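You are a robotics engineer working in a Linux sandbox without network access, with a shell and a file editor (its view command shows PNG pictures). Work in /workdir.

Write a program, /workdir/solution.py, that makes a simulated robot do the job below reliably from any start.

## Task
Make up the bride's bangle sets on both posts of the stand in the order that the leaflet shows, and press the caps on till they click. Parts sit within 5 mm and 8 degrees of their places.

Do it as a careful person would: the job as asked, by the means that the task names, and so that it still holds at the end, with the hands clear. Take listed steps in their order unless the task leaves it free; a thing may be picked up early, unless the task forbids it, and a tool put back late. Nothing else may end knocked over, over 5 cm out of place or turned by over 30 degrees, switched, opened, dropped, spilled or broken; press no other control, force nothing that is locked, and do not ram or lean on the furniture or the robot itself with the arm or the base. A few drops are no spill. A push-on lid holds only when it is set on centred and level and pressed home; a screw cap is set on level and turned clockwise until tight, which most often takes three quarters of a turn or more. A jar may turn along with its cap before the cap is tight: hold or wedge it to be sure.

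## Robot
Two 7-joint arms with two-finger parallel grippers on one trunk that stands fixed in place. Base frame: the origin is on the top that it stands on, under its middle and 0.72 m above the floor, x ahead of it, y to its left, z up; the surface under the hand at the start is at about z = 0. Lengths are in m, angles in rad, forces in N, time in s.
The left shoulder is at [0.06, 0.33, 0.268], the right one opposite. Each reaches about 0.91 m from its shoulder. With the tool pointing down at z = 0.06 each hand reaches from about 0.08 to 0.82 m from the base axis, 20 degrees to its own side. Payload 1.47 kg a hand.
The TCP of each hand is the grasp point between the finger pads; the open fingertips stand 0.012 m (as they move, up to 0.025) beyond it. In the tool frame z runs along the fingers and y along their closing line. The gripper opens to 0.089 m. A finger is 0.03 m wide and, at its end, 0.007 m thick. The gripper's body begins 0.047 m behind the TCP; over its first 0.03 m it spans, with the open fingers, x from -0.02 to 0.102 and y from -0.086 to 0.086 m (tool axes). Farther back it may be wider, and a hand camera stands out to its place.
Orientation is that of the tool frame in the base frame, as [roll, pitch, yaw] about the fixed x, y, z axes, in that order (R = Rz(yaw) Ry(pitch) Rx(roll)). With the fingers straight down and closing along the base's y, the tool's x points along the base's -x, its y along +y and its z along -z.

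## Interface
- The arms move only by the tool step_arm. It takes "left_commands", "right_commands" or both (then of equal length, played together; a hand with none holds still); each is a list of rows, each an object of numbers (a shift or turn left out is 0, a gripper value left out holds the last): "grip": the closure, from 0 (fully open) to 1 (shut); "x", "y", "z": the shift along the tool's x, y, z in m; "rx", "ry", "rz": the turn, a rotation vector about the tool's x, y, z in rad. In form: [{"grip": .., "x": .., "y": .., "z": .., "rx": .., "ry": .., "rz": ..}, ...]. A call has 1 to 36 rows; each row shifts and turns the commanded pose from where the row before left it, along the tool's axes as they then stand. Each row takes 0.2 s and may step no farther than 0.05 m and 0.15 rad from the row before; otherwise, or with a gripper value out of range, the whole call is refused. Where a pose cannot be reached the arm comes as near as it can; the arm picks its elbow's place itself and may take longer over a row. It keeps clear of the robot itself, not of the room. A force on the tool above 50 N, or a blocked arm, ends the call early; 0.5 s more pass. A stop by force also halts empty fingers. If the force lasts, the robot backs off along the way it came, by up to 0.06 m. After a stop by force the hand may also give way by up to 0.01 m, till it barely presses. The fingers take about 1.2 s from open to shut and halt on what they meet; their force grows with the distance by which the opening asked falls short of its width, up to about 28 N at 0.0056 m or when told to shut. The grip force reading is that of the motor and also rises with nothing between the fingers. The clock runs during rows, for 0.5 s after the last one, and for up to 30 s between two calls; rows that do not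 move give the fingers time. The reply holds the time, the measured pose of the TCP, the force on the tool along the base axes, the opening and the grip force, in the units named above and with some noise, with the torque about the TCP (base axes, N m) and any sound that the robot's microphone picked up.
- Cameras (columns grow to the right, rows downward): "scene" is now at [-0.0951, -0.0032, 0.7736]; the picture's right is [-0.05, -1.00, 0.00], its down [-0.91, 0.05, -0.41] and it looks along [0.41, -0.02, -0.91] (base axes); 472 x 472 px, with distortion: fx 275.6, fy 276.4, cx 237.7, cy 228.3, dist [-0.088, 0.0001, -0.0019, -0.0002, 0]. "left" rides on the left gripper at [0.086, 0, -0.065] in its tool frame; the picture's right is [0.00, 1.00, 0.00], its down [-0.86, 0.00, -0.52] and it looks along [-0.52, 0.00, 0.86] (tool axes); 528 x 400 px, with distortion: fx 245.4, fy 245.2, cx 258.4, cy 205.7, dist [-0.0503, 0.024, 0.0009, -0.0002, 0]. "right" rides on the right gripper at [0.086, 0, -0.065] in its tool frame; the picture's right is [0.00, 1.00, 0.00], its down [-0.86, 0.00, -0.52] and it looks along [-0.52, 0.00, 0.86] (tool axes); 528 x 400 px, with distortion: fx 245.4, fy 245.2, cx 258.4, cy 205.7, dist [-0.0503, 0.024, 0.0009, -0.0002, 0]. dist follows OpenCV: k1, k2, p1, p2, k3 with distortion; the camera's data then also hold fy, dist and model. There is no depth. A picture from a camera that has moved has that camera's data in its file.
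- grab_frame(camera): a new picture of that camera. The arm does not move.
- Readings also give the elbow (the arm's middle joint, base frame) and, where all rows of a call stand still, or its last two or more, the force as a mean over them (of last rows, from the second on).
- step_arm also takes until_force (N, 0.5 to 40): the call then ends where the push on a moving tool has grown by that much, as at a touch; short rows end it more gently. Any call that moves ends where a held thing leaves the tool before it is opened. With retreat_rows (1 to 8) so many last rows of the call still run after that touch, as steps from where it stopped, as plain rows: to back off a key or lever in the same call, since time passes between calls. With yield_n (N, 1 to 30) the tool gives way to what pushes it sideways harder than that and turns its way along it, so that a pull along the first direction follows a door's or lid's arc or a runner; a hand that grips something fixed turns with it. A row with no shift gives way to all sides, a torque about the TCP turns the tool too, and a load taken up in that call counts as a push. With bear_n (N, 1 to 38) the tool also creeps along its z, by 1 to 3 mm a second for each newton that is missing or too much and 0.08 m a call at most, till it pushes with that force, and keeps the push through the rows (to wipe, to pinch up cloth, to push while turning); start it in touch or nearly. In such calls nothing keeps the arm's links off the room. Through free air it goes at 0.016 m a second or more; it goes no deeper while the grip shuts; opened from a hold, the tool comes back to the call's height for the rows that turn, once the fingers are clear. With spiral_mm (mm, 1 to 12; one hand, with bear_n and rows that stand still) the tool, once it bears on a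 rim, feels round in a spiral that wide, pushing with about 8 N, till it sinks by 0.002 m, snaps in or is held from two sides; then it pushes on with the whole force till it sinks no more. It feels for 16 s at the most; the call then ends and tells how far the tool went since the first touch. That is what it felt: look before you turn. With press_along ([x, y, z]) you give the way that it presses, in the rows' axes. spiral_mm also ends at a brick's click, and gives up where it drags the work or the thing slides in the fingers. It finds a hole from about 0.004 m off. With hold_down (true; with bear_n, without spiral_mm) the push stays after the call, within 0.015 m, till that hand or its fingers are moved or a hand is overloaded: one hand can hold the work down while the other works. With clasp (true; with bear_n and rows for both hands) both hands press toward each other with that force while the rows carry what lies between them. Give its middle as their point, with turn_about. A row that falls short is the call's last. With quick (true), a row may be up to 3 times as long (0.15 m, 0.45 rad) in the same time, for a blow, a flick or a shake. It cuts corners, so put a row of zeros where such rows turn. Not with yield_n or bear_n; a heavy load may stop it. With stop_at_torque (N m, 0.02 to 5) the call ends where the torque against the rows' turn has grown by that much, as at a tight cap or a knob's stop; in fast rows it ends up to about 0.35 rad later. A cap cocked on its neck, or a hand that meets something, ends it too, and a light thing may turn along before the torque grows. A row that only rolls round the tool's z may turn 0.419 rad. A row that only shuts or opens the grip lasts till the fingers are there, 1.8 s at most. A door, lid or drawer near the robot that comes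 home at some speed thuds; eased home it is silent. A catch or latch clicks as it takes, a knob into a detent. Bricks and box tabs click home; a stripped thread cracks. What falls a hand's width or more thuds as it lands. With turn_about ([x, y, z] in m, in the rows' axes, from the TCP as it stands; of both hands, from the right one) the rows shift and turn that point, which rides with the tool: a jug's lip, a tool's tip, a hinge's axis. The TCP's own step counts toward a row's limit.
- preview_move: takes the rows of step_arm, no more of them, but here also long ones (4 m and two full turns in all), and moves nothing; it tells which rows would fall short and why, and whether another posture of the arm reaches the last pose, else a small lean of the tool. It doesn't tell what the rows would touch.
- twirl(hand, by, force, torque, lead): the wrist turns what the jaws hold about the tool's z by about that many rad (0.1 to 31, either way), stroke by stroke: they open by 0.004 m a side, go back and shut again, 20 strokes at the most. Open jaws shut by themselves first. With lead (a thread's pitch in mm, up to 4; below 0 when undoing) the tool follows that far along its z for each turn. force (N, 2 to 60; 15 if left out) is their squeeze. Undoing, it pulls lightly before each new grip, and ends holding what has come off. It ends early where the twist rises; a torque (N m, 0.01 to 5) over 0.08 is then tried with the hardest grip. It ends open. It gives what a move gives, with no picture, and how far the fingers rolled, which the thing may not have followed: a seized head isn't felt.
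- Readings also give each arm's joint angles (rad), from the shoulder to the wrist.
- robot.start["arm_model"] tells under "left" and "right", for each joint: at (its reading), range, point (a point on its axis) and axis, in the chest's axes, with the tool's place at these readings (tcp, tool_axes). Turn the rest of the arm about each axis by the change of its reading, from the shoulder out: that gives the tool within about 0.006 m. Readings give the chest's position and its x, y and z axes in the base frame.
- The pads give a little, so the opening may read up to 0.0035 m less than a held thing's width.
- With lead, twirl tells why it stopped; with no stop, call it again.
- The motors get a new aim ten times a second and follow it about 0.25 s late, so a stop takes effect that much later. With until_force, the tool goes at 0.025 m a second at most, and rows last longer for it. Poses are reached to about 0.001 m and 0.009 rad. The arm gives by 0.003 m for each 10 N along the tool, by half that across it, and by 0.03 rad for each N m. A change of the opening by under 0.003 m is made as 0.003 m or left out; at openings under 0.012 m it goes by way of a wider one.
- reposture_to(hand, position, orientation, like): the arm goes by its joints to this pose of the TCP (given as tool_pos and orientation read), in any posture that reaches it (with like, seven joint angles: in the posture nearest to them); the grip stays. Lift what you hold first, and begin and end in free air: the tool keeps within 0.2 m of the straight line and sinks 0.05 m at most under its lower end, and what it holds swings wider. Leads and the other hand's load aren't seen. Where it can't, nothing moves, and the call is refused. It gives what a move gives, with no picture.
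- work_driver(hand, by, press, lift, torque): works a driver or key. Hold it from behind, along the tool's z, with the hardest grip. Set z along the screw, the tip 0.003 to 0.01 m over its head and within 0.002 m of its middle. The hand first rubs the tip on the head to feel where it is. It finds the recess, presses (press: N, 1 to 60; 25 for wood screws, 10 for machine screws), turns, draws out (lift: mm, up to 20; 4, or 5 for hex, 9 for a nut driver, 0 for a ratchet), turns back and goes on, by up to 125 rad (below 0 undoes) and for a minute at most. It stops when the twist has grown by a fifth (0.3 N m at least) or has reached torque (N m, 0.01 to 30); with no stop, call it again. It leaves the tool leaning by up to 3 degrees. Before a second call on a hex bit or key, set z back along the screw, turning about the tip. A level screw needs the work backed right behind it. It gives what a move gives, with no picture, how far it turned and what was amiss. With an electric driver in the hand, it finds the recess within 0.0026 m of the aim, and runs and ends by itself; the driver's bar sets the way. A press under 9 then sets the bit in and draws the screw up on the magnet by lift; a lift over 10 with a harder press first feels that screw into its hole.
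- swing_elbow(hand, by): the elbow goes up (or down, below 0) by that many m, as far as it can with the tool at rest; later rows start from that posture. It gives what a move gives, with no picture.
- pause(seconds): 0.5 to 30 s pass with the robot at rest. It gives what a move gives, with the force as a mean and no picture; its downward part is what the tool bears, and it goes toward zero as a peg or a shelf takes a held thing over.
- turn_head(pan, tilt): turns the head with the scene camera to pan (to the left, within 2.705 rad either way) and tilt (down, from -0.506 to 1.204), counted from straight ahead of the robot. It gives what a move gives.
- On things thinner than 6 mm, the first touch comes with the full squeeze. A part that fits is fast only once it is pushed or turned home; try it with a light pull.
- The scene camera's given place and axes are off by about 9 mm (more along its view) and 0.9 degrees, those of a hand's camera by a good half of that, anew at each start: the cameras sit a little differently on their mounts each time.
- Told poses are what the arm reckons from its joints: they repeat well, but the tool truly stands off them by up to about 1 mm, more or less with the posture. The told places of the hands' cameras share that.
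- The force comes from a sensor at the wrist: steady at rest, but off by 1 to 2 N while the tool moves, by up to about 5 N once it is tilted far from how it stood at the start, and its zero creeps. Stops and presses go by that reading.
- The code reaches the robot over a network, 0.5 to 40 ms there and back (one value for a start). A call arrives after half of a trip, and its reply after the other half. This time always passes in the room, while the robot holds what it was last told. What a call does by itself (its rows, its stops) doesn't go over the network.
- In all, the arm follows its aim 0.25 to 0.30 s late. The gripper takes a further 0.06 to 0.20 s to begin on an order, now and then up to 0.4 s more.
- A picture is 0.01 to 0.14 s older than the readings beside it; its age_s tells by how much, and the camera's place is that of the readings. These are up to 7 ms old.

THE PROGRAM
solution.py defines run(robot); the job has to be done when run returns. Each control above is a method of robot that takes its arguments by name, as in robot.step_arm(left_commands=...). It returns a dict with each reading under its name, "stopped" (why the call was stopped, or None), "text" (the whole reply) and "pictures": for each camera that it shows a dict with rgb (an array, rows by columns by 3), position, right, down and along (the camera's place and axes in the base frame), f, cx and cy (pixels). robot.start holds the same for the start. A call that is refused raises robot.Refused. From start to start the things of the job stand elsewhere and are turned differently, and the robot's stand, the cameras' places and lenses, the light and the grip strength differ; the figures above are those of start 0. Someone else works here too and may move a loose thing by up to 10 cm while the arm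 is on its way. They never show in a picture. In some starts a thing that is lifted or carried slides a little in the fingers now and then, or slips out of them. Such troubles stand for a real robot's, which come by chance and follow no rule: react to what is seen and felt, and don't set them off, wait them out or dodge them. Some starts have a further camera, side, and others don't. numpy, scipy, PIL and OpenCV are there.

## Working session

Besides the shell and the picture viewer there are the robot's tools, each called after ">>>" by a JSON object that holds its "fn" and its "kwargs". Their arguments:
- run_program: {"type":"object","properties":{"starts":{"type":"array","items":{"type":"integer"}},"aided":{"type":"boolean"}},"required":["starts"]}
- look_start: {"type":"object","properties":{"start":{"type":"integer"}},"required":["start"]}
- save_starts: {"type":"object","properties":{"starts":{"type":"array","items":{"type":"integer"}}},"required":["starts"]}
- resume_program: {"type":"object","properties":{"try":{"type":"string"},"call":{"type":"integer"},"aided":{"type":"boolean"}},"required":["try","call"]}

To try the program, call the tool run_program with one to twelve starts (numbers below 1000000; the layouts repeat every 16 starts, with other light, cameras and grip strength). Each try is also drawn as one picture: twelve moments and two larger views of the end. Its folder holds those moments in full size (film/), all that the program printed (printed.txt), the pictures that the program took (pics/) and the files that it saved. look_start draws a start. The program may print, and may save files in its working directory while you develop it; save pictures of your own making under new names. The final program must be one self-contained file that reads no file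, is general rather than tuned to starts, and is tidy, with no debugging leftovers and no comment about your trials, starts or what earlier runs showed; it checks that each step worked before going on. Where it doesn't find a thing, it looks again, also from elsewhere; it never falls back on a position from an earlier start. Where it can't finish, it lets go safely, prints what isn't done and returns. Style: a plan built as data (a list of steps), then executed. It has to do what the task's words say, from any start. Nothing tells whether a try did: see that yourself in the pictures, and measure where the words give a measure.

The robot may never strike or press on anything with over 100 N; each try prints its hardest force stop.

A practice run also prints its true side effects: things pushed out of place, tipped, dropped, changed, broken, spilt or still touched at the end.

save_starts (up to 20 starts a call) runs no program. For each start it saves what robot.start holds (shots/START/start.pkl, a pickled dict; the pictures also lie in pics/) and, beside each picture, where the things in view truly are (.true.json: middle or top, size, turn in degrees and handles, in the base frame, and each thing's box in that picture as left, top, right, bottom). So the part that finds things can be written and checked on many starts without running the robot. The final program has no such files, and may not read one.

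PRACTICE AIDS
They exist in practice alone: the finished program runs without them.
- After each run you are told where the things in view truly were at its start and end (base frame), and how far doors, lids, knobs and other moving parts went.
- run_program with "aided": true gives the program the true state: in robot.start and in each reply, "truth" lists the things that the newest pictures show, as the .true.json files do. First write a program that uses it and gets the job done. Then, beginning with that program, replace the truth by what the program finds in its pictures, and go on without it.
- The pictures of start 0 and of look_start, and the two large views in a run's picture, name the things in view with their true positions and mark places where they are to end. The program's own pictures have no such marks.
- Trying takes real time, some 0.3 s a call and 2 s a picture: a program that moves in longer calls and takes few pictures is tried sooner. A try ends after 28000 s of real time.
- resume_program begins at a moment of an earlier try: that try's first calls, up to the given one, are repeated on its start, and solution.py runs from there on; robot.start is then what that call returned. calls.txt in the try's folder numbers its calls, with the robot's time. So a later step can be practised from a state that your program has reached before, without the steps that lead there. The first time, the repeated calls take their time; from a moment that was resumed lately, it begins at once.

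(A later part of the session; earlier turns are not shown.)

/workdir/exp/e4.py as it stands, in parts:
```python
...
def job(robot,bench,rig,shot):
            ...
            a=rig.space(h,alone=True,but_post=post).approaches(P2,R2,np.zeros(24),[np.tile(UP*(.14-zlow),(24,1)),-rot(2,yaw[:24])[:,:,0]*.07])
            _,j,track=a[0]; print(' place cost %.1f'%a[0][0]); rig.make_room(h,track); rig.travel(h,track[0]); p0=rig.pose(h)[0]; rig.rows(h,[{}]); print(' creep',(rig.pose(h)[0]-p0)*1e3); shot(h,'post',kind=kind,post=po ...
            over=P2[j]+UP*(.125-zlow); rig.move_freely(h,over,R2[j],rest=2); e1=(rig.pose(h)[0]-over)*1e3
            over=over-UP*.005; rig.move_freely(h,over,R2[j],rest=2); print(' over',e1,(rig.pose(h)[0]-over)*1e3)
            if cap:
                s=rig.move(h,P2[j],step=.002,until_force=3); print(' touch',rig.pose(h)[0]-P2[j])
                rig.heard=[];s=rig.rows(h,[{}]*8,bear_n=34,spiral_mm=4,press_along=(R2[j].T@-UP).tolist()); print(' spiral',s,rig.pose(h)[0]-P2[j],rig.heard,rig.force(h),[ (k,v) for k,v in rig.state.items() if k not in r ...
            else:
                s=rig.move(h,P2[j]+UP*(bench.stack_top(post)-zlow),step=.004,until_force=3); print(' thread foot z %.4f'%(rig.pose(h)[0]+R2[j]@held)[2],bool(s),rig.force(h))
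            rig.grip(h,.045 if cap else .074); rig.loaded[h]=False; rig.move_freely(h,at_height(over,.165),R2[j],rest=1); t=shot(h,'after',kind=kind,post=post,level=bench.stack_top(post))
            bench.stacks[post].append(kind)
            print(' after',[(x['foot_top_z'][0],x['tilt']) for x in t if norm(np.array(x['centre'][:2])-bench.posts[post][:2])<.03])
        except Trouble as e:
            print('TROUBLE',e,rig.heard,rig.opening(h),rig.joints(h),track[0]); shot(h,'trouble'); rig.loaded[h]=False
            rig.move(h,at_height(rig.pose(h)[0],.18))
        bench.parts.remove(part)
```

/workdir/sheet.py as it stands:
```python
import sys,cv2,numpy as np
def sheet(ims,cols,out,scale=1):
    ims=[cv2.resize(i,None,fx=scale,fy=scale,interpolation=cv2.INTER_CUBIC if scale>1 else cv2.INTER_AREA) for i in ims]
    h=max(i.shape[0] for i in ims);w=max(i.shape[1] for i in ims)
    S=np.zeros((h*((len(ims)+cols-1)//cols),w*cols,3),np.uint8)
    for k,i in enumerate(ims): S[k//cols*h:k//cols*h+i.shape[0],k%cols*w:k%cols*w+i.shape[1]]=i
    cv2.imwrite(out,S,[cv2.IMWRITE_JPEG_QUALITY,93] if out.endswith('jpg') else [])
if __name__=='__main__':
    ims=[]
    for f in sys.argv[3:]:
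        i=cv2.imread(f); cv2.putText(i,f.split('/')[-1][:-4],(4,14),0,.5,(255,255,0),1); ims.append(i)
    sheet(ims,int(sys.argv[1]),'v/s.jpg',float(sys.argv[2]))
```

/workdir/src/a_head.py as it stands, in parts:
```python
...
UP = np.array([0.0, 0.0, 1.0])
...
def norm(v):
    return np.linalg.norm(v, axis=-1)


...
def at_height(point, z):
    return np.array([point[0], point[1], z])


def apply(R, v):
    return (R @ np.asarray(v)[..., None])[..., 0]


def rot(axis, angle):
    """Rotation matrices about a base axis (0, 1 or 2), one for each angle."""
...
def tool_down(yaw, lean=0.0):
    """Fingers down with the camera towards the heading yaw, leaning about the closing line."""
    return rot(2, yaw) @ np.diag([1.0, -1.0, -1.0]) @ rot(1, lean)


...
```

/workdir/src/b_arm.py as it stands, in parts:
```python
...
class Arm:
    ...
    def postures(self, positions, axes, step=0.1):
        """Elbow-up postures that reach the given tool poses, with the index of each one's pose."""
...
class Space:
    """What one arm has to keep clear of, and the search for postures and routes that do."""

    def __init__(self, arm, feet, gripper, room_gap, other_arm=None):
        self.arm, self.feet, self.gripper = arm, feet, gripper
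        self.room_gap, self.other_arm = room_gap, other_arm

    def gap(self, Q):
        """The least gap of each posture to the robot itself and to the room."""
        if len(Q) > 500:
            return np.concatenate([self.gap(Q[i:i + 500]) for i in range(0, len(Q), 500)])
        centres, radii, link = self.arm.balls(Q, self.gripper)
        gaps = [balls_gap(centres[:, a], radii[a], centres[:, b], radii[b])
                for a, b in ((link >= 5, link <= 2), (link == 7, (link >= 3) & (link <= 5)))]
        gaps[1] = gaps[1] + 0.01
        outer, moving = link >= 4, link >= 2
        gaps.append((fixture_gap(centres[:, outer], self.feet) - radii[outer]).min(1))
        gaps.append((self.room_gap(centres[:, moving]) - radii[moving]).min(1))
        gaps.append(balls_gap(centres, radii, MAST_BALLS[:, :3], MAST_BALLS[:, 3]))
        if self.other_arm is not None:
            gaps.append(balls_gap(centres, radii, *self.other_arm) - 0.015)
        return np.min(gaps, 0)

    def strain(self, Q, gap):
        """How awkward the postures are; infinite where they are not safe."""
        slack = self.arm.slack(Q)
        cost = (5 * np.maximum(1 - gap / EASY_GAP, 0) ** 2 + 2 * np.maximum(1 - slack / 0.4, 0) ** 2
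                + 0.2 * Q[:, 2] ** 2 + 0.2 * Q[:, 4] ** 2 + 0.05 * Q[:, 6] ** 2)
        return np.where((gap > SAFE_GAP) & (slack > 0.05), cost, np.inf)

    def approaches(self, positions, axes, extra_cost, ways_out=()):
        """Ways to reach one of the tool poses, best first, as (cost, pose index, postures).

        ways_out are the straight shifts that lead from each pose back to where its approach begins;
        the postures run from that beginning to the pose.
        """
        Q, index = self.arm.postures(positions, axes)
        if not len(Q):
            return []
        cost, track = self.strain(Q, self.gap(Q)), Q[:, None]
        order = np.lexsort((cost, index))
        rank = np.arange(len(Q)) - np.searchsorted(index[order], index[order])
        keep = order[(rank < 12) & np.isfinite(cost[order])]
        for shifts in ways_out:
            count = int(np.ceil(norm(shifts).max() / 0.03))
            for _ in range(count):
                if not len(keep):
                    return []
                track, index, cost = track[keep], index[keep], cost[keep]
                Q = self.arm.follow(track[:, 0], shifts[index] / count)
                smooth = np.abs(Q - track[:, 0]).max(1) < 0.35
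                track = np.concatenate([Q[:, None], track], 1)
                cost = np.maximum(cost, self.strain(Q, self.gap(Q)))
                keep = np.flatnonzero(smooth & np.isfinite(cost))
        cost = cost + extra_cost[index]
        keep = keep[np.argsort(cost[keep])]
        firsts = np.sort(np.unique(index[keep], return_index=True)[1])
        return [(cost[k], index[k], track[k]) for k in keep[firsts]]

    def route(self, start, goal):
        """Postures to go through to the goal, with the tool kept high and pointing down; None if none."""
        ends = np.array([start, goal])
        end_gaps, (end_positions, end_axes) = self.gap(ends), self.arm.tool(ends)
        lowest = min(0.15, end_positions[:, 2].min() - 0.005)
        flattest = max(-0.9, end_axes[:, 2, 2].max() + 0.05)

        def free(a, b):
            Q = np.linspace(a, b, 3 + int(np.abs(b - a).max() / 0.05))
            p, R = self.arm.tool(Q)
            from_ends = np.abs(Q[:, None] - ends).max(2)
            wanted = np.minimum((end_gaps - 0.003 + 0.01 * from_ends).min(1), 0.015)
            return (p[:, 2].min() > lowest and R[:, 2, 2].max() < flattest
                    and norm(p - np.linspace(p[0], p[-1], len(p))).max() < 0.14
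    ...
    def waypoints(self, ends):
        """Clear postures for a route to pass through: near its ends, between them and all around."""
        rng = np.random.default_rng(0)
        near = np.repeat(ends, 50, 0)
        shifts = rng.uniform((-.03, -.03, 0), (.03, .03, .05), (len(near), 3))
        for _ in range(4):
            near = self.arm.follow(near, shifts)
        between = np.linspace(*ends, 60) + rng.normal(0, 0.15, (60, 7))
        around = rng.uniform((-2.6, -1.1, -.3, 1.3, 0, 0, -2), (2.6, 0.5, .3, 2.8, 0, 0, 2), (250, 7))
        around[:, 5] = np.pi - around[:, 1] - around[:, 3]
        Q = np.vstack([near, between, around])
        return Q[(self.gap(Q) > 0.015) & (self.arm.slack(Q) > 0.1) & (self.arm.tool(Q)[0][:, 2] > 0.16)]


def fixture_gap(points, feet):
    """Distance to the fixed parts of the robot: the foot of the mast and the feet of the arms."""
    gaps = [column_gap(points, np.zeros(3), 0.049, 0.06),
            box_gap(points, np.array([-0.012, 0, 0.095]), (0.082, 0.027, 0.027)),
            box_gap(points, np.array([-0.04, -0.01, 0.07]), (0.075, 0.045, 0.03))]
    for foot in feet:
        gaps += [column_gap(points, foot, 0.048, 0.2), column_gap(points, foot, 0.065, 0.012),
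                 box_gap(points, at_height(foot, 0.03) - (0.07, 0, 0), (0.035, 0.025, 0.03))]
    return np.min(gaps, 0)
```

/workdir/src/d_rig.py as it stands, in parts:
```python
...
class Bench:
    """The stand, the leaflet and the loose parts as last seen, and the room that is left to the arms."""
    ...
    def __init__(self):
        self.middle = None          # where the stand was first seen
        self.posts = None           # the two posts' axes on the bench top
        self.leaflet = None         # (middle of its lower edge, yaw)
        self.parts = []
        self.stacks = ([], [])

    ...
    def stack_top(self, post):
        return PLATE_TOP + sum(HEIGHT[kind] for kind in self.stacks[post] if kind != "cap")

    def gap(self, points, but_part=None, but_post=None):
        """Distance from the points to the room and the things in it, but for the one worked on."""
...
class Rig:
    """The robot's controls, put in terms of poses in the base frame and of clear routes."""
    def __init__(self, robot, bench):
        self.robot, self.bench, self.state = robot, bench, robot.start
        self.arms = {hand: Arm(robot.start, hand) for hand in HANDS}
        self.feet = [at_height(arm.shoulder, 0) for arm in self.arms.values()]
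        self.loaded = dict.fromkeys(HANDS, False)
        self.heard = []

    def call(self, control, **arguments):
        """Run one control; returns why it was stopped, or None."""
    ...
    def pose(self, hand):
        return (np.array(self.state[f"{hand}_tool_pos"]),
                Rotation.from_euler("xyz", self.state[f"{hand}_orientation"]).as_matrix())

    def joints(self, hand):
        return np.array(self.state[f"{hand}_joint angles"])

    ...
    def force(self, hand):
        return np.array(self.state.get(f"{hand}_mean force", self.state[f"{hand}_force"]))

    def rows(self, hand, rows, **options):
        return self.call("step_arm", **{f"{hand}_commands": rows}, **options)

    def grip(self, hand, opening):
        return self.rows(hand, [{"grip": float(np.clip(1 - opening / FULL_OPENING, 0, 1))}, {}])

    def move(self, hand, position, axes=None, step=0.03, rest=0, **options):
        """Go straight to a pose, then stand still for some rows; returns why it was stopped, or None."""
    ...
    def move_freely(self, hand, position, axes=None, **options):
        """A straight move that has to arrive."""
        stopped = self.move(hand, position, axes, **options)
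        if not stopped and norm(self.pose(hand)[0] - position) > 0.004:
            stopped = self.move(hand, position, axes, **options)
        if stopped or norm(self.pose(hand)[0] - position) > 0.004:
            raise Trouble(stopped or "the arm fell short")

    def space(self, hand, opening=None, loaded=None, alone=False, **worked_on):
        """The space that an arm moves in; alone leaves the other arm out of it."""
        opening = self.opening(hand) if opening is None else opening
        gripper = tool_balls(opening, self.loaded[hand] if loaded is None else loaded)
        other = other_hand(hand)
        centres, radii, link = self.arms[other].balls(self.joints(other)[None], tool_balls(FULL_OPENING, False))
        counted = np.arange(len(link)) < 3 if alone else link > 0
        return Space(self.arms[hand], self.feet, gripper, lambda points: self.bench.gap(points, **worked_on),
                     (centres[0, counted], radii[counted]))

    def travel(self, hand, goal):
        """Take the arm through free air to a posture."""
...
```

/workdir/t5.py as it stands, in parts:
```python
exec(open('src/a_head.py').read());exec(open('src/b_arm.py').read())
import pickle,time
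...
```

>>> {"fn": "run_program", "kwargs": {"starts": [2,15], "aided": true}}

```text
start 2: the program ran to its end; ended at 385 s after 273 calls; force stops 0; side effects: none; picture: runs/005_start2/film.png
truly, at the start (base frame, m): kara bangle middle [0.247, 0.255, 0.008], turned -152.0 degrees; kara bangle middle [0.405, -0.006, 0.008], turned -113.0 degrees; lac bangle middle [0.341, -0.373, 0.006], turned 68.0 degrees; lac bangle middle [0.137, -0.002, 0.006], turned 118.0 degrees; lac bangle middle [0.097, -0.431, 0.006], turned 67.0 degrees; lac bangle middle [0.238, 0.405, 0.006], turned 133.0 degrees; pearl bangle middle [0.14, -0.129, 0.006], turned 131.0 degrees; pearl bangle middle [0.429, 0.102, 0.006], turned 28.0 degrees; lac bangle middle [0.211, -0.324, 0.006], turned -64.0 degrees; lac bangle middle [0.049, 0.108, 0.006], turned -99.0 degrees; kara bangle middle [0.428, 0.206, 0.008], turned -156.0 degrees; kara bangle middle [0.331, -0.27, 0.008], turned 162.0 degrees; post cap middle [0.287, 0.152, 0.013], turned 170.0 degrees; post cap middle [0.414, -0.169, 0.013], turned 152.0 degrees; candle middle [0.445, 0.545, 0.039], turned -180.0 degrees; candle middle [0.385, 0.545, 0.039], turned -180.0 degrees
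truly, at the end (base frame, m): kara bangle middle [0.274, -0.072, 0.028], turned -177.0 degrees; kara bangle middle [0.275, 0.044, 0.028], turned -99.0 degrees; lac bangle middle [0.274, -0.073, 0.042], turned 145.0 degrees; lac bangle middle [0.274, 0.041, 0.042], turned 105.0 degrees; lac bangle middle [0.097, -0.431, 0.006], turned 67.0 degrees; lac bangle middle [0.238, 0.405, 0.006], turned 133.0 degrees; pearl bangle middle [0.273, -0.074, 0.054], turned 110.0 degrees; pearl bangle middle [0.275, 0.043, 0.054], turned 25.0 degrees; lac bangle middle [0.273, -0.072, 0.066], turned -94.0 degrees; lac bangle middle [0.276, 0.042, 0.066], turned -127.0 degrees; kara bangle middle [0.275, -0.075, 0.08], turned -142.0 degrees; kara bangle middle [0.274, 0.044, 0.08], turned 163.0 degrees; post cap middle [0.274, -0.073, 0.116], turned 125.0 degrees; post cap middle [0.275, 0.043, 0.116], turned 152.0 degrees; bridal bangle stand middle [0.275, -0.015, 0.057], turned -90.0 degrees; leaflet middle [0.612, -0.01, 0.133], turned -91.0 degrees
8 -0.2434 -0.2996] [0.3702 0.7566 0.6004]
 thread foot z 0.0771 True [ 0.2  0.4 -0.7]
 after [(0.02, 0), (0.036, 0), (0.048, 0), (0.06, 0)]

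 gold 0 [0.428 0.206 0.   ] right cost 0.0 lean 0.0 t 266.0
 down [0.3 0.5 0.8] None dq [-0.03 -0.    0.03  0.   -0.03 -0.    0.01]
 w 0.0616 held [-0.0007 -0.      0.0252]
 place cost 0.0
 creep [0.3 0.4 0.3]
 over [-1.0985  0.6453 -0.6975] [ 0.0015 -0.4547  0.7025]
 thread foot z 0.0724 False [-0.3  0.9  0.1]
 after [(0.02, 0), (0.036, 0), (0.048, 0), (0.06, 0), (0.072, 0)]

 gold 1 [ 0.331 -0.27   0.   ] left cost 0.0 lean 0.0 t 289.3
 down [ 0.2 -0.7  0.2] None dq [-0.02  0.    0.03 -0.01 -0.03  0.01  0.02]
 w 0.0607 held [-0.0007 -0.0001  0.0247]
 place cost 0.0
 creep [ 0.2 -0.4  0.2]
 over [-0.5576 -0.0333 -0.3014] [ 0.2424 -0.3333  0.4986]
 thread foot z 0.0753 True [-0.3 -1.2 -0.9]
 after [(0.02, 0), (0.036, 0), (0.048, 0), (0.06, 0), (0.072, 0)]

 cap 0 [0.287 0.152 0.   ] right cost 0.0 lean 0.0 t 321.2
 down [0.  0.3 0. ] None dq [-0.05  0.    0.05 -0.   -0.04  0.    0.03]
 w 0.0216 held [-0.0003 -0.0001  0.0386]
 place cost 0.0
 creep [ 0.5 -0.4 -0.1]
 over [ 0.2444  0.5314 -0.4   ] [-0.5556 -0.0686  0.2   ]
 touch [-0.0001 -0.0001  0.0112]
 spiral stopped in row 8 (right hand): it sank and bears again, or is held from two sides; the commanded pose is now the measured one [ 0.0008  0.0028 -0.0019] ['snap'] [-1.01 -0.93  8.91] [('the right tool went since the first touch', [0.0008, 0.0025, -0.0133]), ('heard', 'snap'), ('stopped in row 8 (right hand)', 'it sank and bears again, or is held from two sides; the commanded pose is now the measured one')]
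 after [(0.02, 0), (0.036, 0), (0.048, 0), (0.06, 0), (0.072, 0), (0.103, 0)]

 cap 1 [ 0.414 -0.169  0.   ] left cost 0.0 lean 0.0 t 353.3
 down [ 0.1 -0.4 -0.2] None dq [-0.03  0.    0.03 -0.   -0.03  0.    0.02]
 w 0.0216 held [-0.0003 -0.0002  0.0393]
 place cost 0.0
 creep [ 0.3 -0.4  0.2]
 over [ 0.1537  0.1313 -0.1997] [0.3537 0.1313 0.5003]
 touch [ 0.0001 -0.0004  0.0112]
 spiral stopped in row 8 (left hand): it sank and bears again, or is held from two sides; the commanded pose is now the measured one [ 0.0001 -0.0021 -0.0013] ['snap'] [-1.25  1.19  7.96] [('the left tool went since the first touch', [0.0, -0.0016, -0.0124]), ('heard', 'snap'), ('stopped in row 8 (left hand)', 'it sank and bears again, or is held from two sides; the commanded pose is now the measured one')]
 after [(0.02, 0), (0.036, 0), (0.048, 0), (0.06, 0), (0.072, 0), (0.103, 0)]

start 15: the program crashed; ended at 170 s after 125 calls; force stops 0; side effects: none; picture: runs/005_start15/film.png
truly, at the start (base frame, m): kara bangle middle [0.281, -0.28, 0.008], turned 143.0 degrees; kara bangle middle [0.232, -0.756, 0.008], turned -108.0 degrees; lac bangle middle [0.388, -0.552, 0.006], turned -172.0 degrees; lac bangle middle [0.319, -0.159, 0.006], turned -141.0 degrees; lac bangle middle [0.373, -0.441, 0.006], turned -67.0 degrees; lac bangle middle [0.055, -0.105, 0.006], turned 135.0 degrees; pearl bangle middle [0.352, -0.674, 0.006], turned 160.0 degrees; pearl bangle middle [0.219, -0.136, 0.006], turned -87.0 degrees; lac bangle middle [0.122, -0.828, 0.006], turned -92.0 degrees; lac bangle middle [0.232, 0.005, 0.006], turned -74.0 degrees; kara bangle middle [0.04, -0.441, 0.008], turned 80.0 degrees; kara bangle middle [0.417, -0.844, 0.008], turned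 -161.0 degrees; post cap middle [0.067, -0.214, 0.013], turned 116.0 degrees; post cap middle [0.1, -0.612, 0.013], turned -8.0 degrees; candle middle [0.395, 0.095, 0.039], turned 180.0 degrees; candle middle [0.335, 0.095, 0.039], turned 180.0 degrees
truly, at the end (base frame, m): 
 -0.01  0.    0.01]
 w 0.0616 held [-0.0003  0.0001  0.024 ]
 place cost 2.4
 creep [0.1 0.  0. ]
 over [ 0.539   0.0836 -0.5012] [0.139  0.1836 0.3988]
 thread foot z 0.0828 True [ 0.  -0.1 -0.1]
 after [(0.02, 0)]

 red 1 [ 0.319 -0.159  0.   ] right cost 0.1 lean 0.0 t 85.0
 down [0.7 0.4 0. ] None dq [-0.02  0.    0.02 -0.   -0.01 -0.    0.01]
 w 0.0616 held [-0.0008 -0.0004  0.0245]
 place cost 3.1
TROUBLE no clear route for the right arm ['thud'] 0.0616 [ 0.532 -0.478  0.045  2.691  0.031  0.927 -0.23 ] [ 1.3761 -0.7926 -1.0032  2.5914  2.4279 -1.1613  0.0894]

 red 0 [ 0.373 -0.441  0.   ] right cost 0.2 lean 0.0 t 99.2
 down [0.  0.2 0.6] None dq [ 0.01 -0.   -0.01  0.   -0.01  0.    0.  ]
 w 0.0616 held [0.0001 0.0002 0.0251]
 place cost 2.2
 creep [ 0.4 -0.2  0.3]
 over [ 0.4109  0.7095 -0.7001] [-0.6891 -0.0905  0.1999]
 thread foot z 0.0795 True [-0.3  0.  -0.4]
 after [(0.02, 0), (0.032, 0)]

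 red 1 [ 0.055 -0.105  0.   ] right cost 1.9 lean 0.0 t 122.7
TROUBLE no clear route for the right arm ['thud', 'thud'] 0.0776 [-0.88  -0.714  0.014  2.834  0.007  1.023 -0.084] [ 0.1436 -0.6803  1.0248  2.5426 -2.4923 -1.0952 -1.378 ]

 pearl 0 [ 0.352 -0.674  0.   ] right cost 0.0 lean 0.0 t 125.7
 down [-0.6  0.1  0.1] None dq [ 0.02  0.   -0.02 -0.    0.01  0.   -0.01]
 w 0.0616 held [ 0.0005 -0.0004  0.0246]
 place cost 2.3
 creep [ 0.4 -0.2  0.4]
 over [-0.2755 -0.0441  0.5006] [-0.3755  0.1559 -0.3994]
 thread foot z 0.0440 False [0.3 0.2 0.3]
 after [(0.02, 0), (0.032, 0), (0.044, 0)]

 pearl 1 [ 0.219 -0.136  0.   ] right cost 0.9 lean 0.0 t 149.4
 down [1.2 0.4 0.2] None dq [-0.03 -0.    0.04  0.    0.03 -0.01 -0.03]
 w 0.0605 held [-0.0013 -0.0005  0.0247]
 place cost 3.0
TROUBLE no clear route for the right arm ['thud', 'thud'] 0.0605 [ 0.86  -0.74   0.035  2.848  0.019  1.037  0.093] [ 1.375  -0.7948 -1.0016  2.5924  2.4276 -1.163   0.0901]

 red 0 [ 0.122 -0.828  0.   ] right cost 0.0 lean 0.0 t 163.3
Traceback (most recent call last):
  File "solution.py", line 527, in run
    try: job(robot,bench,rig,shot)
         ~~~^^^^^^^^^^^^^^^^^^^^^^
  File "solution.py", line 575, in job
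    q=min((np.array(x['centre']) for x in t),key=lambda c:norm(c-part.foot)); d=at_height(q,0)-part.foot
ValueError: min() iterable argument is empty
```

```bash
cd /workdir; grep -h 'thread\|TROUBLE\|MOVED\|cost.*lean\|parts\|LEAF' runs/005_start2/printed.txt | cut -c1-200; head -12 runs/005_start15/printed.txt | cut -c1-250; python3 sheet.py 4 .9 $(ls runs/005_start2/pics/*_{right,left}.png | sort| sed -n '3,5p;8,10p') $(ls runs/005_start2/pics/*_{right,left}.png | sort| tail -9| head -5) $(ls runs/005_start15/pics/*right.png | tail -1)
```

```text
14 parts ['left', 'right']
 gold 0 [0.247 0.255 0.   ] right cost 0.0 lean 0.0 t 49.3
 thread foot z 0.0433 True [-0.6  1.   1. ]
 gold 1 [ 0.405 -0.006  0.   ] left cost 0.0 lean 0.0 t 79.1
 thread foot z 0.0443 True [-0.1  0.   0.8]
 red 0 [ 0.341 -0.373  0.   ] right cost 0.3 lean 0.0 t 105.0
 thread foot z 0.0925 True [ 0.1  0.8 -0.2]
 red 1 [ 0.137 -0.002  0.   ] left cost 0.9 lean 0.0 t 127.6
 thread foot z 0.0964 True [-0.9 -2.5  0.3]
 red 0 [ 0.097 -0.431  0.   ] right cost 4.5 lean -0.2 t 150.5
TROUBLE no clear route for the right arm [] 0.0785 [ 0.394 -0.384  0.005  1.984  0.     1.539  0.002] [ 0.0813 -0.6357 -0.8717  2.6703  2.7102 -1.1535 -2.5071]
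 red 1 [0.238 0.405 0.   ] left cost 1.4 lean 0.0 t 154.1
TROUBLE no clear route for the left arm [] 0.0785 [ 0.904 -0.293  0.017  2.531  0.007  0.908  0.387] [ 1.1583 -0.9741 -0.9465  2.6852  2.364  -1.2752  0.2517]
 pearl 0 [ 0.14  -0.129  0.   ] left cost 0.0 lean 0.0 t 158.9
 thread foot z 0.0968 True [ 0.  -0.4  0. ]
 pearl 1 [0.429 0.102 0.   ] right cost 0.0 lean 0.0 t 183.3
 thread foot z 0.0965 True [ 0.2  1.2 -0.4]
 red 0 [ 0.211 -0.324  0.   ] left cost 0.1 lean 0.0 t 208.3
 thread foot z 0.0959 True [-0.2 -0.5 -0.3]
 red 1 [0.049 0.108 0.   ] right cost 0.1 lean 0.0 t 236.6
 thread foot z 0.0771 True [ 0.2  0.4 -0.7]
 gold 0 [0.428 0.206 0.   ] right cost 0.0 lean 0.0 t 266.0
 thread foot z 0.0724 False [-0.3  0.9  0.1]
 gold 1 [ 0.331 -0.27   0.   ] left cost 0.0 lean 0.0 t 289.3
 thread foot z 0.0753 True [-0.3 -1.2 -0.9]
 cap 0 [0.287 0.152 0.   ] right cost 0.0 lean 0.0 t 321.2
 cap 1 [ 0.414 -0.169  0.   ] left cost 0.0 lean 0.0 t 353.3
leaflet view (np.float64(0.3034917658347418), np.int64(4), 'right', array([[-0.9044, -1.191 ,  0.0158,  2.778 ,  0.6299,  1.1294,  2.0957]]))
NO LEAFLET TRUTH
14 parts ['right']

 gold 0 [ 0.281 -0.28   0.   ] right cost 1.3 lean 0.0 t 43.8
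TROUBLE no clear route for the right arm [] 0.0781 [-0.869  0.052 -0.581  1.868  0.03   1.232  0.901] [ 1.8928 -0.9826 -1.0692  2.588   2.2848 -1.3061 -0.4376]

 gold 1 [ 0.232 -0.756  0.   ] right cost 0.0 lean 0.0 t 47.8
 down [-0.6  0.1 -0.1] None dq [ 0.01 -0.   -0.01  0.    0.01 -0.   -0.01]
 w 0.0621 held [ 0.     -0.0004  0.0243]
 place cost 3.1
TROUBLE no clear route for the right arm [] 0.0621 [-1.087  0.044 -0.101  2.183  0.007  0.918  0.115] [ 1.3779 -0.7876 -1.005   2.5894  2.4299 -1.1578  0.0879]
```

View /workdir/v/s.jpg

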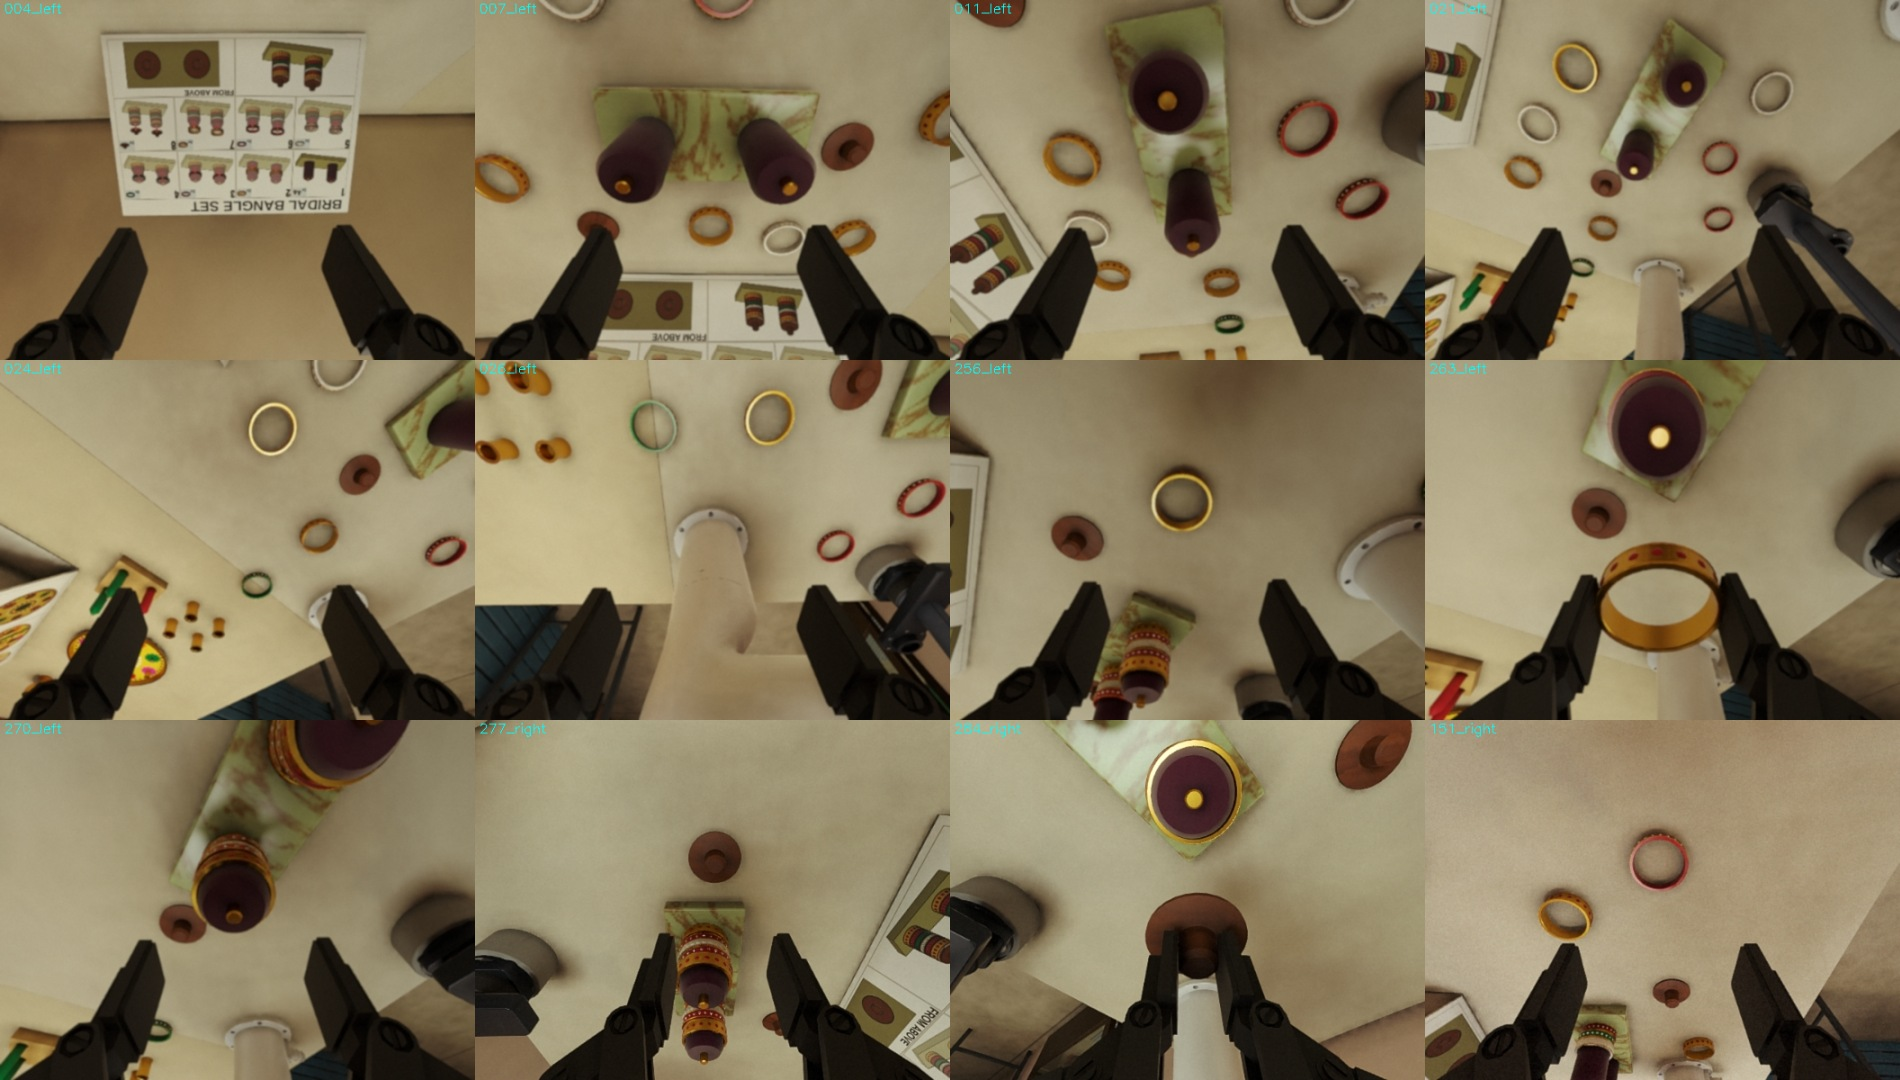

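```bash
cd /workdir; cat > ed.py <<'E'
def sub(f,a,b,n=1):
    s=open(f).read(); assert s.count(a)>=1,(f,'missing',a); assert n==0 or s.count(a)==n,(f,s.count(a),a); open(f,'w').write(s.replace(a,b))
def between(f,a,z,b):
    s=open(f).read(); i=s.index(a); j=s.index(z,i) if z else len(s); open(f,'w').write(s[:i]+b+s[j:])
E
python3 - <<'E'
from ed import *
f='src/b_arm.py'
sub(f,"def __init__(self, arm, feet, gripper, room_gap, other_arm=None):\n        self.arm, self.feet, self.gripper = arm, feet, gripper","def __init__(self, arm, posture, feet, gripper, room_gap, other_arm):\n        self.arm, self.posture, self.feet, self.gripper = arm, posture, feet, gripper")
sub(f,"        if self.other_arm is not None:\n            gaps.append","        gaps.append")
sub(f,"slack / 0.4","slack / 0.3")
sub(f,"        cost = cost + extra_cost[index]\n","        cost = (cost + extra_cost[index] + 0.1 * np.abs(track[:, 0] - self.posture).max(1)\n                + 2.0 * wrist_flips(track[:, 0], self.posture))\n")
sub(f,"flattest = max(-0.9, end_axes","flattest = max(0.1 if wrist_flips(start, goal) else -0.9, end_axes")
between(f,"        between = np.linspace(*ends","        return Q[(self.gap","""        between = np.linspace(*ends, 80) + rng.normal(0, 0.15, (80, 7))
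        around = rng.uniform((-2.6, -1.1, -.3, 1.3, 0, 0, -2), (2.6, 0.5, .3, 2.8, 0, 0, 2), (250, 7))
        around[:, 5] = np.pi - around[:, 1] - around[:, 3]
        Q = np.vstack([near, between, around])
        if (ends[:, 5] < 0).any():
            headings = rng.uniform(-2.2, 2.2, 100)
            positions = self.arm.shoulder + apply(rot(2, headings), rng.uniform((.2, 0, -.1), (.4, 0, 0), (100, 3)))
            flipped = self.arm.postures(positions, tool_down(headings + np.pi), step=0.2)[0]
            Q = np.vstack([Q, rng.permutation(flipped[flipped[:, 5] < 0])[:150]])
""")
sub(f,"def fixture_gap(",'''def wrist_flips(a, b):
    """Whether the wrist has to bend through straight to get from one posture to the other."""
    return a[..., 5] * b[..., 5] < 0


def fixture_gap(''')
sub('src/d_rig.py',"        return Space(self.arms[hand], self.feet, gripper, lambda points: self.bench.gap(points, **worked_on),\n                     (centres[0, counted], radii[counted]))","        return Space(self.arms[hand], self.joints(hand), self.feet, gripper,\n                     lambda points: self.bench.gap(points, **worked_on), (centres[0, counted], radii[counted]))")
sub('exp/e4.py',"q=min((np.array(x['centre']) for x in t),key=lambda c:norm(c-part.foot)); d=at_height(q,0)-part.foot","q=min((np.array(x['centre']) for x in t),key=lambda c:norm(c-part.foot),default=part.foot); d=at_height(q,0)-part.foot\n            if norm(d)>.105 or any(norm(p.foot[:2]-q[:2])<.005 for p in bench.parts): d=d*0")
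E
cat > exp/e5.py <<'E'
np.set_printoptions(precision=1,suppress=True,linewidth=160)
def run(robot):
    bench=Bench(); rig=Rig(robot,bench); h='right'; m=np.array([.275,-.115,0]);bench.middle=m; bench.posts=np.array([m-(0,.06,0),m+(0,.06,0)]);bench.leaflet=(np.array([.52,-.05,0]),0.)
    def go(p,yaw):
        R=tool_down(np.array([yaw])); a=rig.space(h).approaches(np.array([p]),R,np.zeros(1)); rig.travel(h,a[0][2][0]); return R[0]
    def err(p): return (rig.pose(h)[0]-p)*1e3
    def watch(p,n=4):
        out=[err(p)]
        for i in range(n): rig.call('pause',seconds=.5); out.append(err(p))
        print('  ',*out)
    p=np.array([.411,-.323,.16]); R=go(p,0.); print('repost');watch(p)
    for d in([.03,0,0],[0,.03,0],[0,0,.03],[.0003,0,0],[.0003,0,0],[-.0003,0,0],[-.0003,0,0],[0,.0005,0],[0,-.0005,0],[-.03,-.03,0]):
        p=p+R@d; rig.rows(h,[dict(zip('xyz',d))]); print(d,end='');watch(p)
    for d in([.03,0,0],[0,.03,0],[-.03,-.03,0]):
        p=p+R@d; rig.rows(h,[dict(zip('xyz',(np.array(d)*f).tolist())) for f in(.3,.3,.2,.1,.05,.03,.02)]); print('eased',d,end='');watch(p)
    rig.grip(h,.078); p=np.array([.411,-.323,.0243]); rig.move_freely(h,p,R,rest=2); rig.grip(h,.052); rig.move_freely(h,at_height(p,.17))
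    for opts in(dict(until_force=3),dict(until_force=6),dict(until_force=6,yield_n=1.5),dict(until_force=8,yield_n=3)):
      for off in((0,0),(.002,0),(0,-.0025),(-.003,.003)):
        P=bench.posts[0]+(*off,.15)
        if off==(0,0): R=go(P+UP*.01,0.)
        rig.move_freely(h,P,R,rest=2); rig.move_freely(h,P-UP*.015,R,rest=3); print(opts,off,err(P))
        for i in range(4):
            s=rig.move(h,at_height(rig.pose(h)[0],.075),step=.004,**opts); print('     ',err(bench.posts[0]),rig.force(h),(s or '')[28:70])
            if not s: break
        rig.move(h,at_height(rig.pose(h)[0],.15))
      print([t['centre'] for t in robot.grab_frame(camera='scene')['truth'] if 'stand' in t['name']])
E
cat src/a_head.py src/b_arm.py src/d_rig.py exp/e5.py > solution.py
```

```text
(no output)
```

>>> {"fn": "run_program", "kwargs": {"starts": [4], "aided": true}}

```text
start 4: the program ran to its end; ended at 204 s after 166 calls; force stops 0; side effects: bridal banglea is still touched; picture: runs/006_start4/film.png
truly, at the start (base frame, m): kara bangle middle [0.376, 0.196, 0.008], turned -178.0 degrees; kara bangle middle [0.252, -0.367, 0.008], turned -88.0 degrees; lac bangle middle [0.285, -0.506, 0.006], turned 90.0 degrees; lac bangle middle [0.442, -0.169, 0.006], turned 0.0 degrees; lac bangle middle [0.563, -0.35, 0.006], turned 5.0 degrees; lac bangle middle [0.216, 0.132, 0.006], turned 56.0 degrees; pearl bangle middle [0.157, -0.487, 0.006], turned 155.0 degrees; pearl bangle middle [0.412, 0.025, 0.006], turned -2.0 degrees; lac bangle middle [0.411, -0.323, 0.006], turned -43.0 degrees; lac bangle middle [0.344, 0.326, 0.006], turned -38.0 degrees; kara bangle middle [0.083, 0.147, 0.008], turned 27.0 degrees; kara bangle middle [0.088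, -0.138, 0.008], turned -21.0 degrees; post cap middle [0.443, 0.114, 0.013], turned 84.0 degrees; post cap middle [0.418, -0.443, 0.013], turned 174.0 degrees; leaflet middle [0.616, -0.05, 0.133], turned -91.0 degrees; bridal bangle stand middle [0.275, -0.115, 0.057], turned -90.0 degrees
truly, at the end (base frame, m): kara bangle middle [0.376, 0.196, 0.008], turned -178.0 degrees; kara bangle middle [0.252, -0.367, 0.008], turned -88.0 degrees; lac bangle middle [0.285, -0.506, 0.006], turned 90.0 degrees; lac bangle middle [0.442, -0.169, 0.006], turned 0.0 degrees; lac bangle middle [0.563, -0.35, 0.006], turned 5.0 degrees; lac bangle middle [0.216, 0.132, 0.006], turned 56.0 degrees; pearl bangle middle [0.157, -0.487, 0.006], turned 155.0 degrees; pearl bangle middle [0.412, 0.025, 0.006], turned -2.0 degrees; lac bangle middle [0.275, -0.175, 0.132], turned -44.0 degrees; lac bangle middle [0.344, 0.326, 0.006], turned -38.0 degrees; kara bangle middle [0.083, 0.147, 0.008], turned 27.0 degrees; kara bangle middle [0.088, -0.138, 0.008], turned -21.0 degrees; post cap middle [0.443, 0.114, 0.013], turned 84.0 degrees; post cap middle [0.418, -0.443, 0.013], turned 174.0 degrees; bridal bangle stand middle [0.275, -0.119, 0.057], turned -90.0 degrees; leaflet middle [0.616, -0.05, 0.133], turned -91.0 degrees
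changed by as muc
      [ -2.6   3.3 122.8] [ 0.1 -1.1  0.2] ): the force on the tool changed by as muc
[[0.275, -0.116, 0.057]]
{'until_force': 6} (0, 0) [  0.5   0.5 -14.9]
      [ 0.4  0.2 73.5] [-0.3  0.   0. ] 
{'until_force': 6} (0.002, 0) [  0.   -0.1 -14.5]
      [  1.9   0.2 120.2] [-0.3 -0.4 -0.4] ): the force on the tool changed by as muc
      [ 1.5 -0.3 74.3] [-0.2  0.   0. ] 
{'until_force': 6} (0, -0.0025) [ -0.7  -0.2 -15.7]
      [-0.3 -2.1 74.1] [0.1 0.2 0.1] 
{'until_force': 6} (-0.003, 0.003) [ -0.1  -0.1 -15.2]
      [ -2.8   2.7 125.3] [ 0.  -0.7  0.1] ): the force on the tool changed by as muc
      [ -2.1   2.3 124.2] [ 1.2 -1.6  0.3] ): the force on the tool changed by as muc
      [ -2.3   2.5 124.2] [ 0.8 -0.8  0.3] ): the force on the tool changed by as muc
      [ -2.5   2.4 124.1] [ 0.8 -0.8  0.1] ): the force on the tool changed by as muc
[[0.275, -0.118, 0.057]]
{'until_force': 6, 'yield_n': 1.5} (0, 0) [  0.2   0.5 -14.6]
      [ 0.3  0.6 74.2] [-0.1 -0.3  0.1] 
{'until_force': 6, 'yield_n': 1.5} (0.002, 0) [ -0.6  -0.2 -14.8]
      [  1.2  -0.5 120.1] [-0.1  0.1 -0.2] ): the force on the tool changed by as muc
      [ 1.7  0.3 74.3] [-0.1 -0.1  0.1] 
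{'until_force': 6, 'yield_n': 1.5} (0, -0.0025) [ -0.1  -0.1 -14.4]
      [-0.2 -2.  74.5] [ 0.1 -0.3  0.1] 
{'until_force': 6, 'yield_n': 1.5} (-0.003, 0.003) [  0.   -0.2 -15.3]
      [ -2.7   2.8 124.6] [ 0.1 -0.7  0. ] ): the force on the tool changed by as muc
      [ -1.1   2.9 123.1] [-0.2 -0.4  0.3] ): the force on the tool changed by as muc
      [ -1.1   2.2 122.5] [ 0.2 -0.8  0.4] ): the force on the tool changed by as muc
      [ -0.7   1.7 121.2] [-0.2 -0.4  0.6] ): the force on the tool changed by as muc
[[0.275, -0.118, 0.057]]
{'until_force': 8, 'yield_n': 3} (0, 0) [  0.4  -0.1 -14.9]
      [ 0.2  0.3 74. ] [ 0.  -0.1  0.1] 
{'until_force': 8, 'yield_n': 3} (0.002, 0) [ -0.1  -0.6 -14.9]
      [ 2.2 -0.5 74.4] [ 0.  -0.1  0. ] 
{'until_force': 8, 'yield_n': 3} (0, -0.0025) [ -0.5  -0.8 -15.1]
      [-0.1 -2.3 75.5] [0.4 0.1 0.3] 
{'until_force': 8, 'yield_n': 3} (-0.003, 0.003) [  0.8   0.2 -15.3]
      [ -1.6   2.2 123.8] [ 0.2 -0.5  0.2] ): the force on the tool changed by as muc
      [ -0.9   1.7 122.4] [ 0.3 -0.5  0.2] ): the force on the tool changed by as muc
      [ -0.6   1.3 120.9] [ 0.1 -0.7  0.1] ): the force on the tool changed by as muc
      [  0.    0.9 120. ] [ 0.  -0.2 -0.1] ): the force on the tool changed by as muc
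[[0.275, -0.119, 0.057]]
```

```bash
cd /workdir; head -48 runs/006_start4/printed.txt | sed 's/the force on the tool.*/F/'
```

```text
repost
   [ 0.   0.  -0.6] [ 0.2  0.2 -0.2] [ 0.2  0.2 -0.2] [ 0.2  0.2 -0.2] [ 0.2  0.2 -0.2]
[0.03, 0, 0]   [0.6 0.4 0. ] [ 0.1  0.2 -0.4] [ 0.1  0.2 -0.3] [ 0.1  0.2 -0.3] [ 0.1  0.2 -0.4]
[0, 0.03, 0]   [ 0.4  0.1 -0.2] [ 0.4  0.2 -0.2] [ 0.4  0.2 -0.2] [ 0.4  0.2 -0.2] [ 0.4  0.2 -0.2]
[0, 0, 0.03]   [0.3 0.1 0.2] [0.1 0.1 0.4] [0.1 0.1 0.4] [0.1 0.1 0.4] [0.1 0.1 0.4]
[0.0003, 0, 0]   [-0.2  0.1  0.4] [-0.2  0.2  0.4] [-0.2  0.1  0.4] [-0.2  0.1  0.4] [-0.2  0.1  0.4]
[0.0003, 0, 0]   [-0.5  0.1  0.4] [-0.5  0.1  0.4] [-0.5  0.2  0.4] [-0.5  0.1  0.4] [-0.5  0.1  0.4]
[-0.0003, 0, 0]   [-0.2  0.1  0.4] [-0.2  0.1  0.4] [-0.2  0.1  0.4] [-0.2  0.1  0.4] [-0.2  0.1  0.4]
[-0.0003, 0, 0]   [0.1 0.1 0.4] [0.1 0.1 0.4] [0.1 0.1 0.4] [0.1 0.1 0.4] [0.1 0.1 0.4]
[0, 0.0005, 0]   [ 0.  -0.3  0.2] [ 0.1 -0.2  0.2] [ 0.  -0.2  0.2] [ 0.  -0.2  0.2] [ 0.  -0.2  0.2]
[0, -0.0005, 0]   [0.1 0.3 0.4] [0.2 0.3 0.4] [0.2 0.2 0.4] [0.2 0.3 0.4] [0.2 0.2 0.4]
[-0.03, -0.03, 0]   [-0.2 -0.4 -0.5] [-0.1 -0.3 -0.1] [-0.1 -0.3 -0.1] [-0.1 -0.3 -0.1] [-0.1 -0.3 -0.1]
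eased [0.03, 0, 0]   [-0.2  0.5 -0.4] [-0.3  0.5 -0.4] [-0.3  0.5 -0.4] [-0.3  0.5 -0.4] [-0.3  0.5 -0.4]
eased [0, 0.03, 0]   [-0.3  0.5 -0.4] [-0.3  0.5 -0.4] [-0.3  0.5 -0.4] [-0.3  0.5 -0.4] [-0.3  0.5 -0.4]
eased [-0.03, -0.03, 0]   [ 0.4 -0.2 -0.1] [-0.6 -0.   0.1] [-0.5 -0.   0.1] [-0.5 -0.1  0.1] [-0.5 -0.1  0.1]
{'until_force': 3} (0, 0) [  0.4   0.  -15.1]
      [-0.2  0.4 74.4] [0.  0.1 0.1] 
{'until_force': 3} (0.002, 0) [  0.7   0.3 -14.8]
      [  1.2   0.6 122.3] [ 0.  -0.2 -0.3] ): F
      [  1.6   0.5 121.8] [-0.1 -0.4 -0.2] ): F
      [  1.6   0.5 120. ] [ 0.  -0.1 -0.1] ): F
      [  1.5   0.6 119.5] [-0.1 -0.2 -0.2] ): F
{'until_force': 3} (0, -0.0025) [ -0.2   0.2 -14.6]
      [  0.1  -1.9 122.5] [-0.5  1.1  0.2] ): F
      [  0.1  -1.7 122.2] [0.5 1.  0.5] ): F
      [  0.3  -2.  122.3] [0.1 1.3 0.3] ): F
      [  0.3  -1.7 122. ] [0.4 1.1 0.1] ): F
{'until_force': 3} (-0.003, 0.003) [ -0.5   0.2 -15.5]
      [ -3.1   3.2 123.9] [ 0.7 -0.9  0.1] ): F
      [ -2.5   3.3 123.1] [ 0.8 -1.1  0.1] ): F
      [ -2.7   3.4 123. ] [ 0.8 -1.4  0.1] ): F
      [ -2.6   3.3 122.8] [ 0.1 -1.1  0.2] ): F
[[0.275, -0.116, 0.057]]
{'until_force': 6} (0, 0) [  0.5   0.5 -14.9]
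      [ 0.4  0.2 73.5] [-0.3  0.   0. ] 
{'until_force': 6} (0.002, 0) [  0.   -0.1 -14.5]
      [  1.9   0.2 120.2] [-0.3 -0.4 -0.4] ): F
      [ 1.5 -0.3 74.3] [-0.2  0.   0. ] 
{'until_force': 6} (0, -0.0025) [ -0.7  -0.2 -15.7]
      [-0.3 -2.1 74.1] [0.1 0.2 0.1] 
{'until_force': 6} (-0.003, 0.003) [ -0.1  -0.1 -15.2]
      [ -2.8   2.7 125.3] [ 0.  -0.7  0.1] ): F
      [ -2.1   2.3 124.2] [ 1.2 -1.6  0.3] ): F
      [ -2.3   2.5 124.2] [ 0.8 -0.8  0.3] ): F
      [ -2.5   2.4 124.1] [ 0.8 -0.8  0.1] ): F
[[0.275, -0.118, 0.057]]
{'until_force': 6, 'yield_n': 1.5} (0, 0) [  0.2   0.5 -14.6]
      [ 0.3  0.6 74.2] [-0.1 -0.3  0.1] 
```

```bash
cd /workdir; python3 - <<'E'
from ed import *
sub('exp/e4.py',"s=rig.move(h,P2[j]+UP*(bench.stack_top(post)-zlow),step=.004,until_force=3)","s=rig.move(h,P2[j]+UP*.001,step=.004,until_force=6,yield_n=2)")
sub('exp/e4.py',"    try: job(robot,bench,rig,shot)\n","    import contextlib\n    try:\n        with open('log.txt','w') as f, contextlib.redirect_stdout(f): job(robot,bench,rig,shot)\n")
E
cat src/a_head.py src/b_arm.py src/d_rig.py exp/e4.py > solution.py
```

```text
(no output)
```

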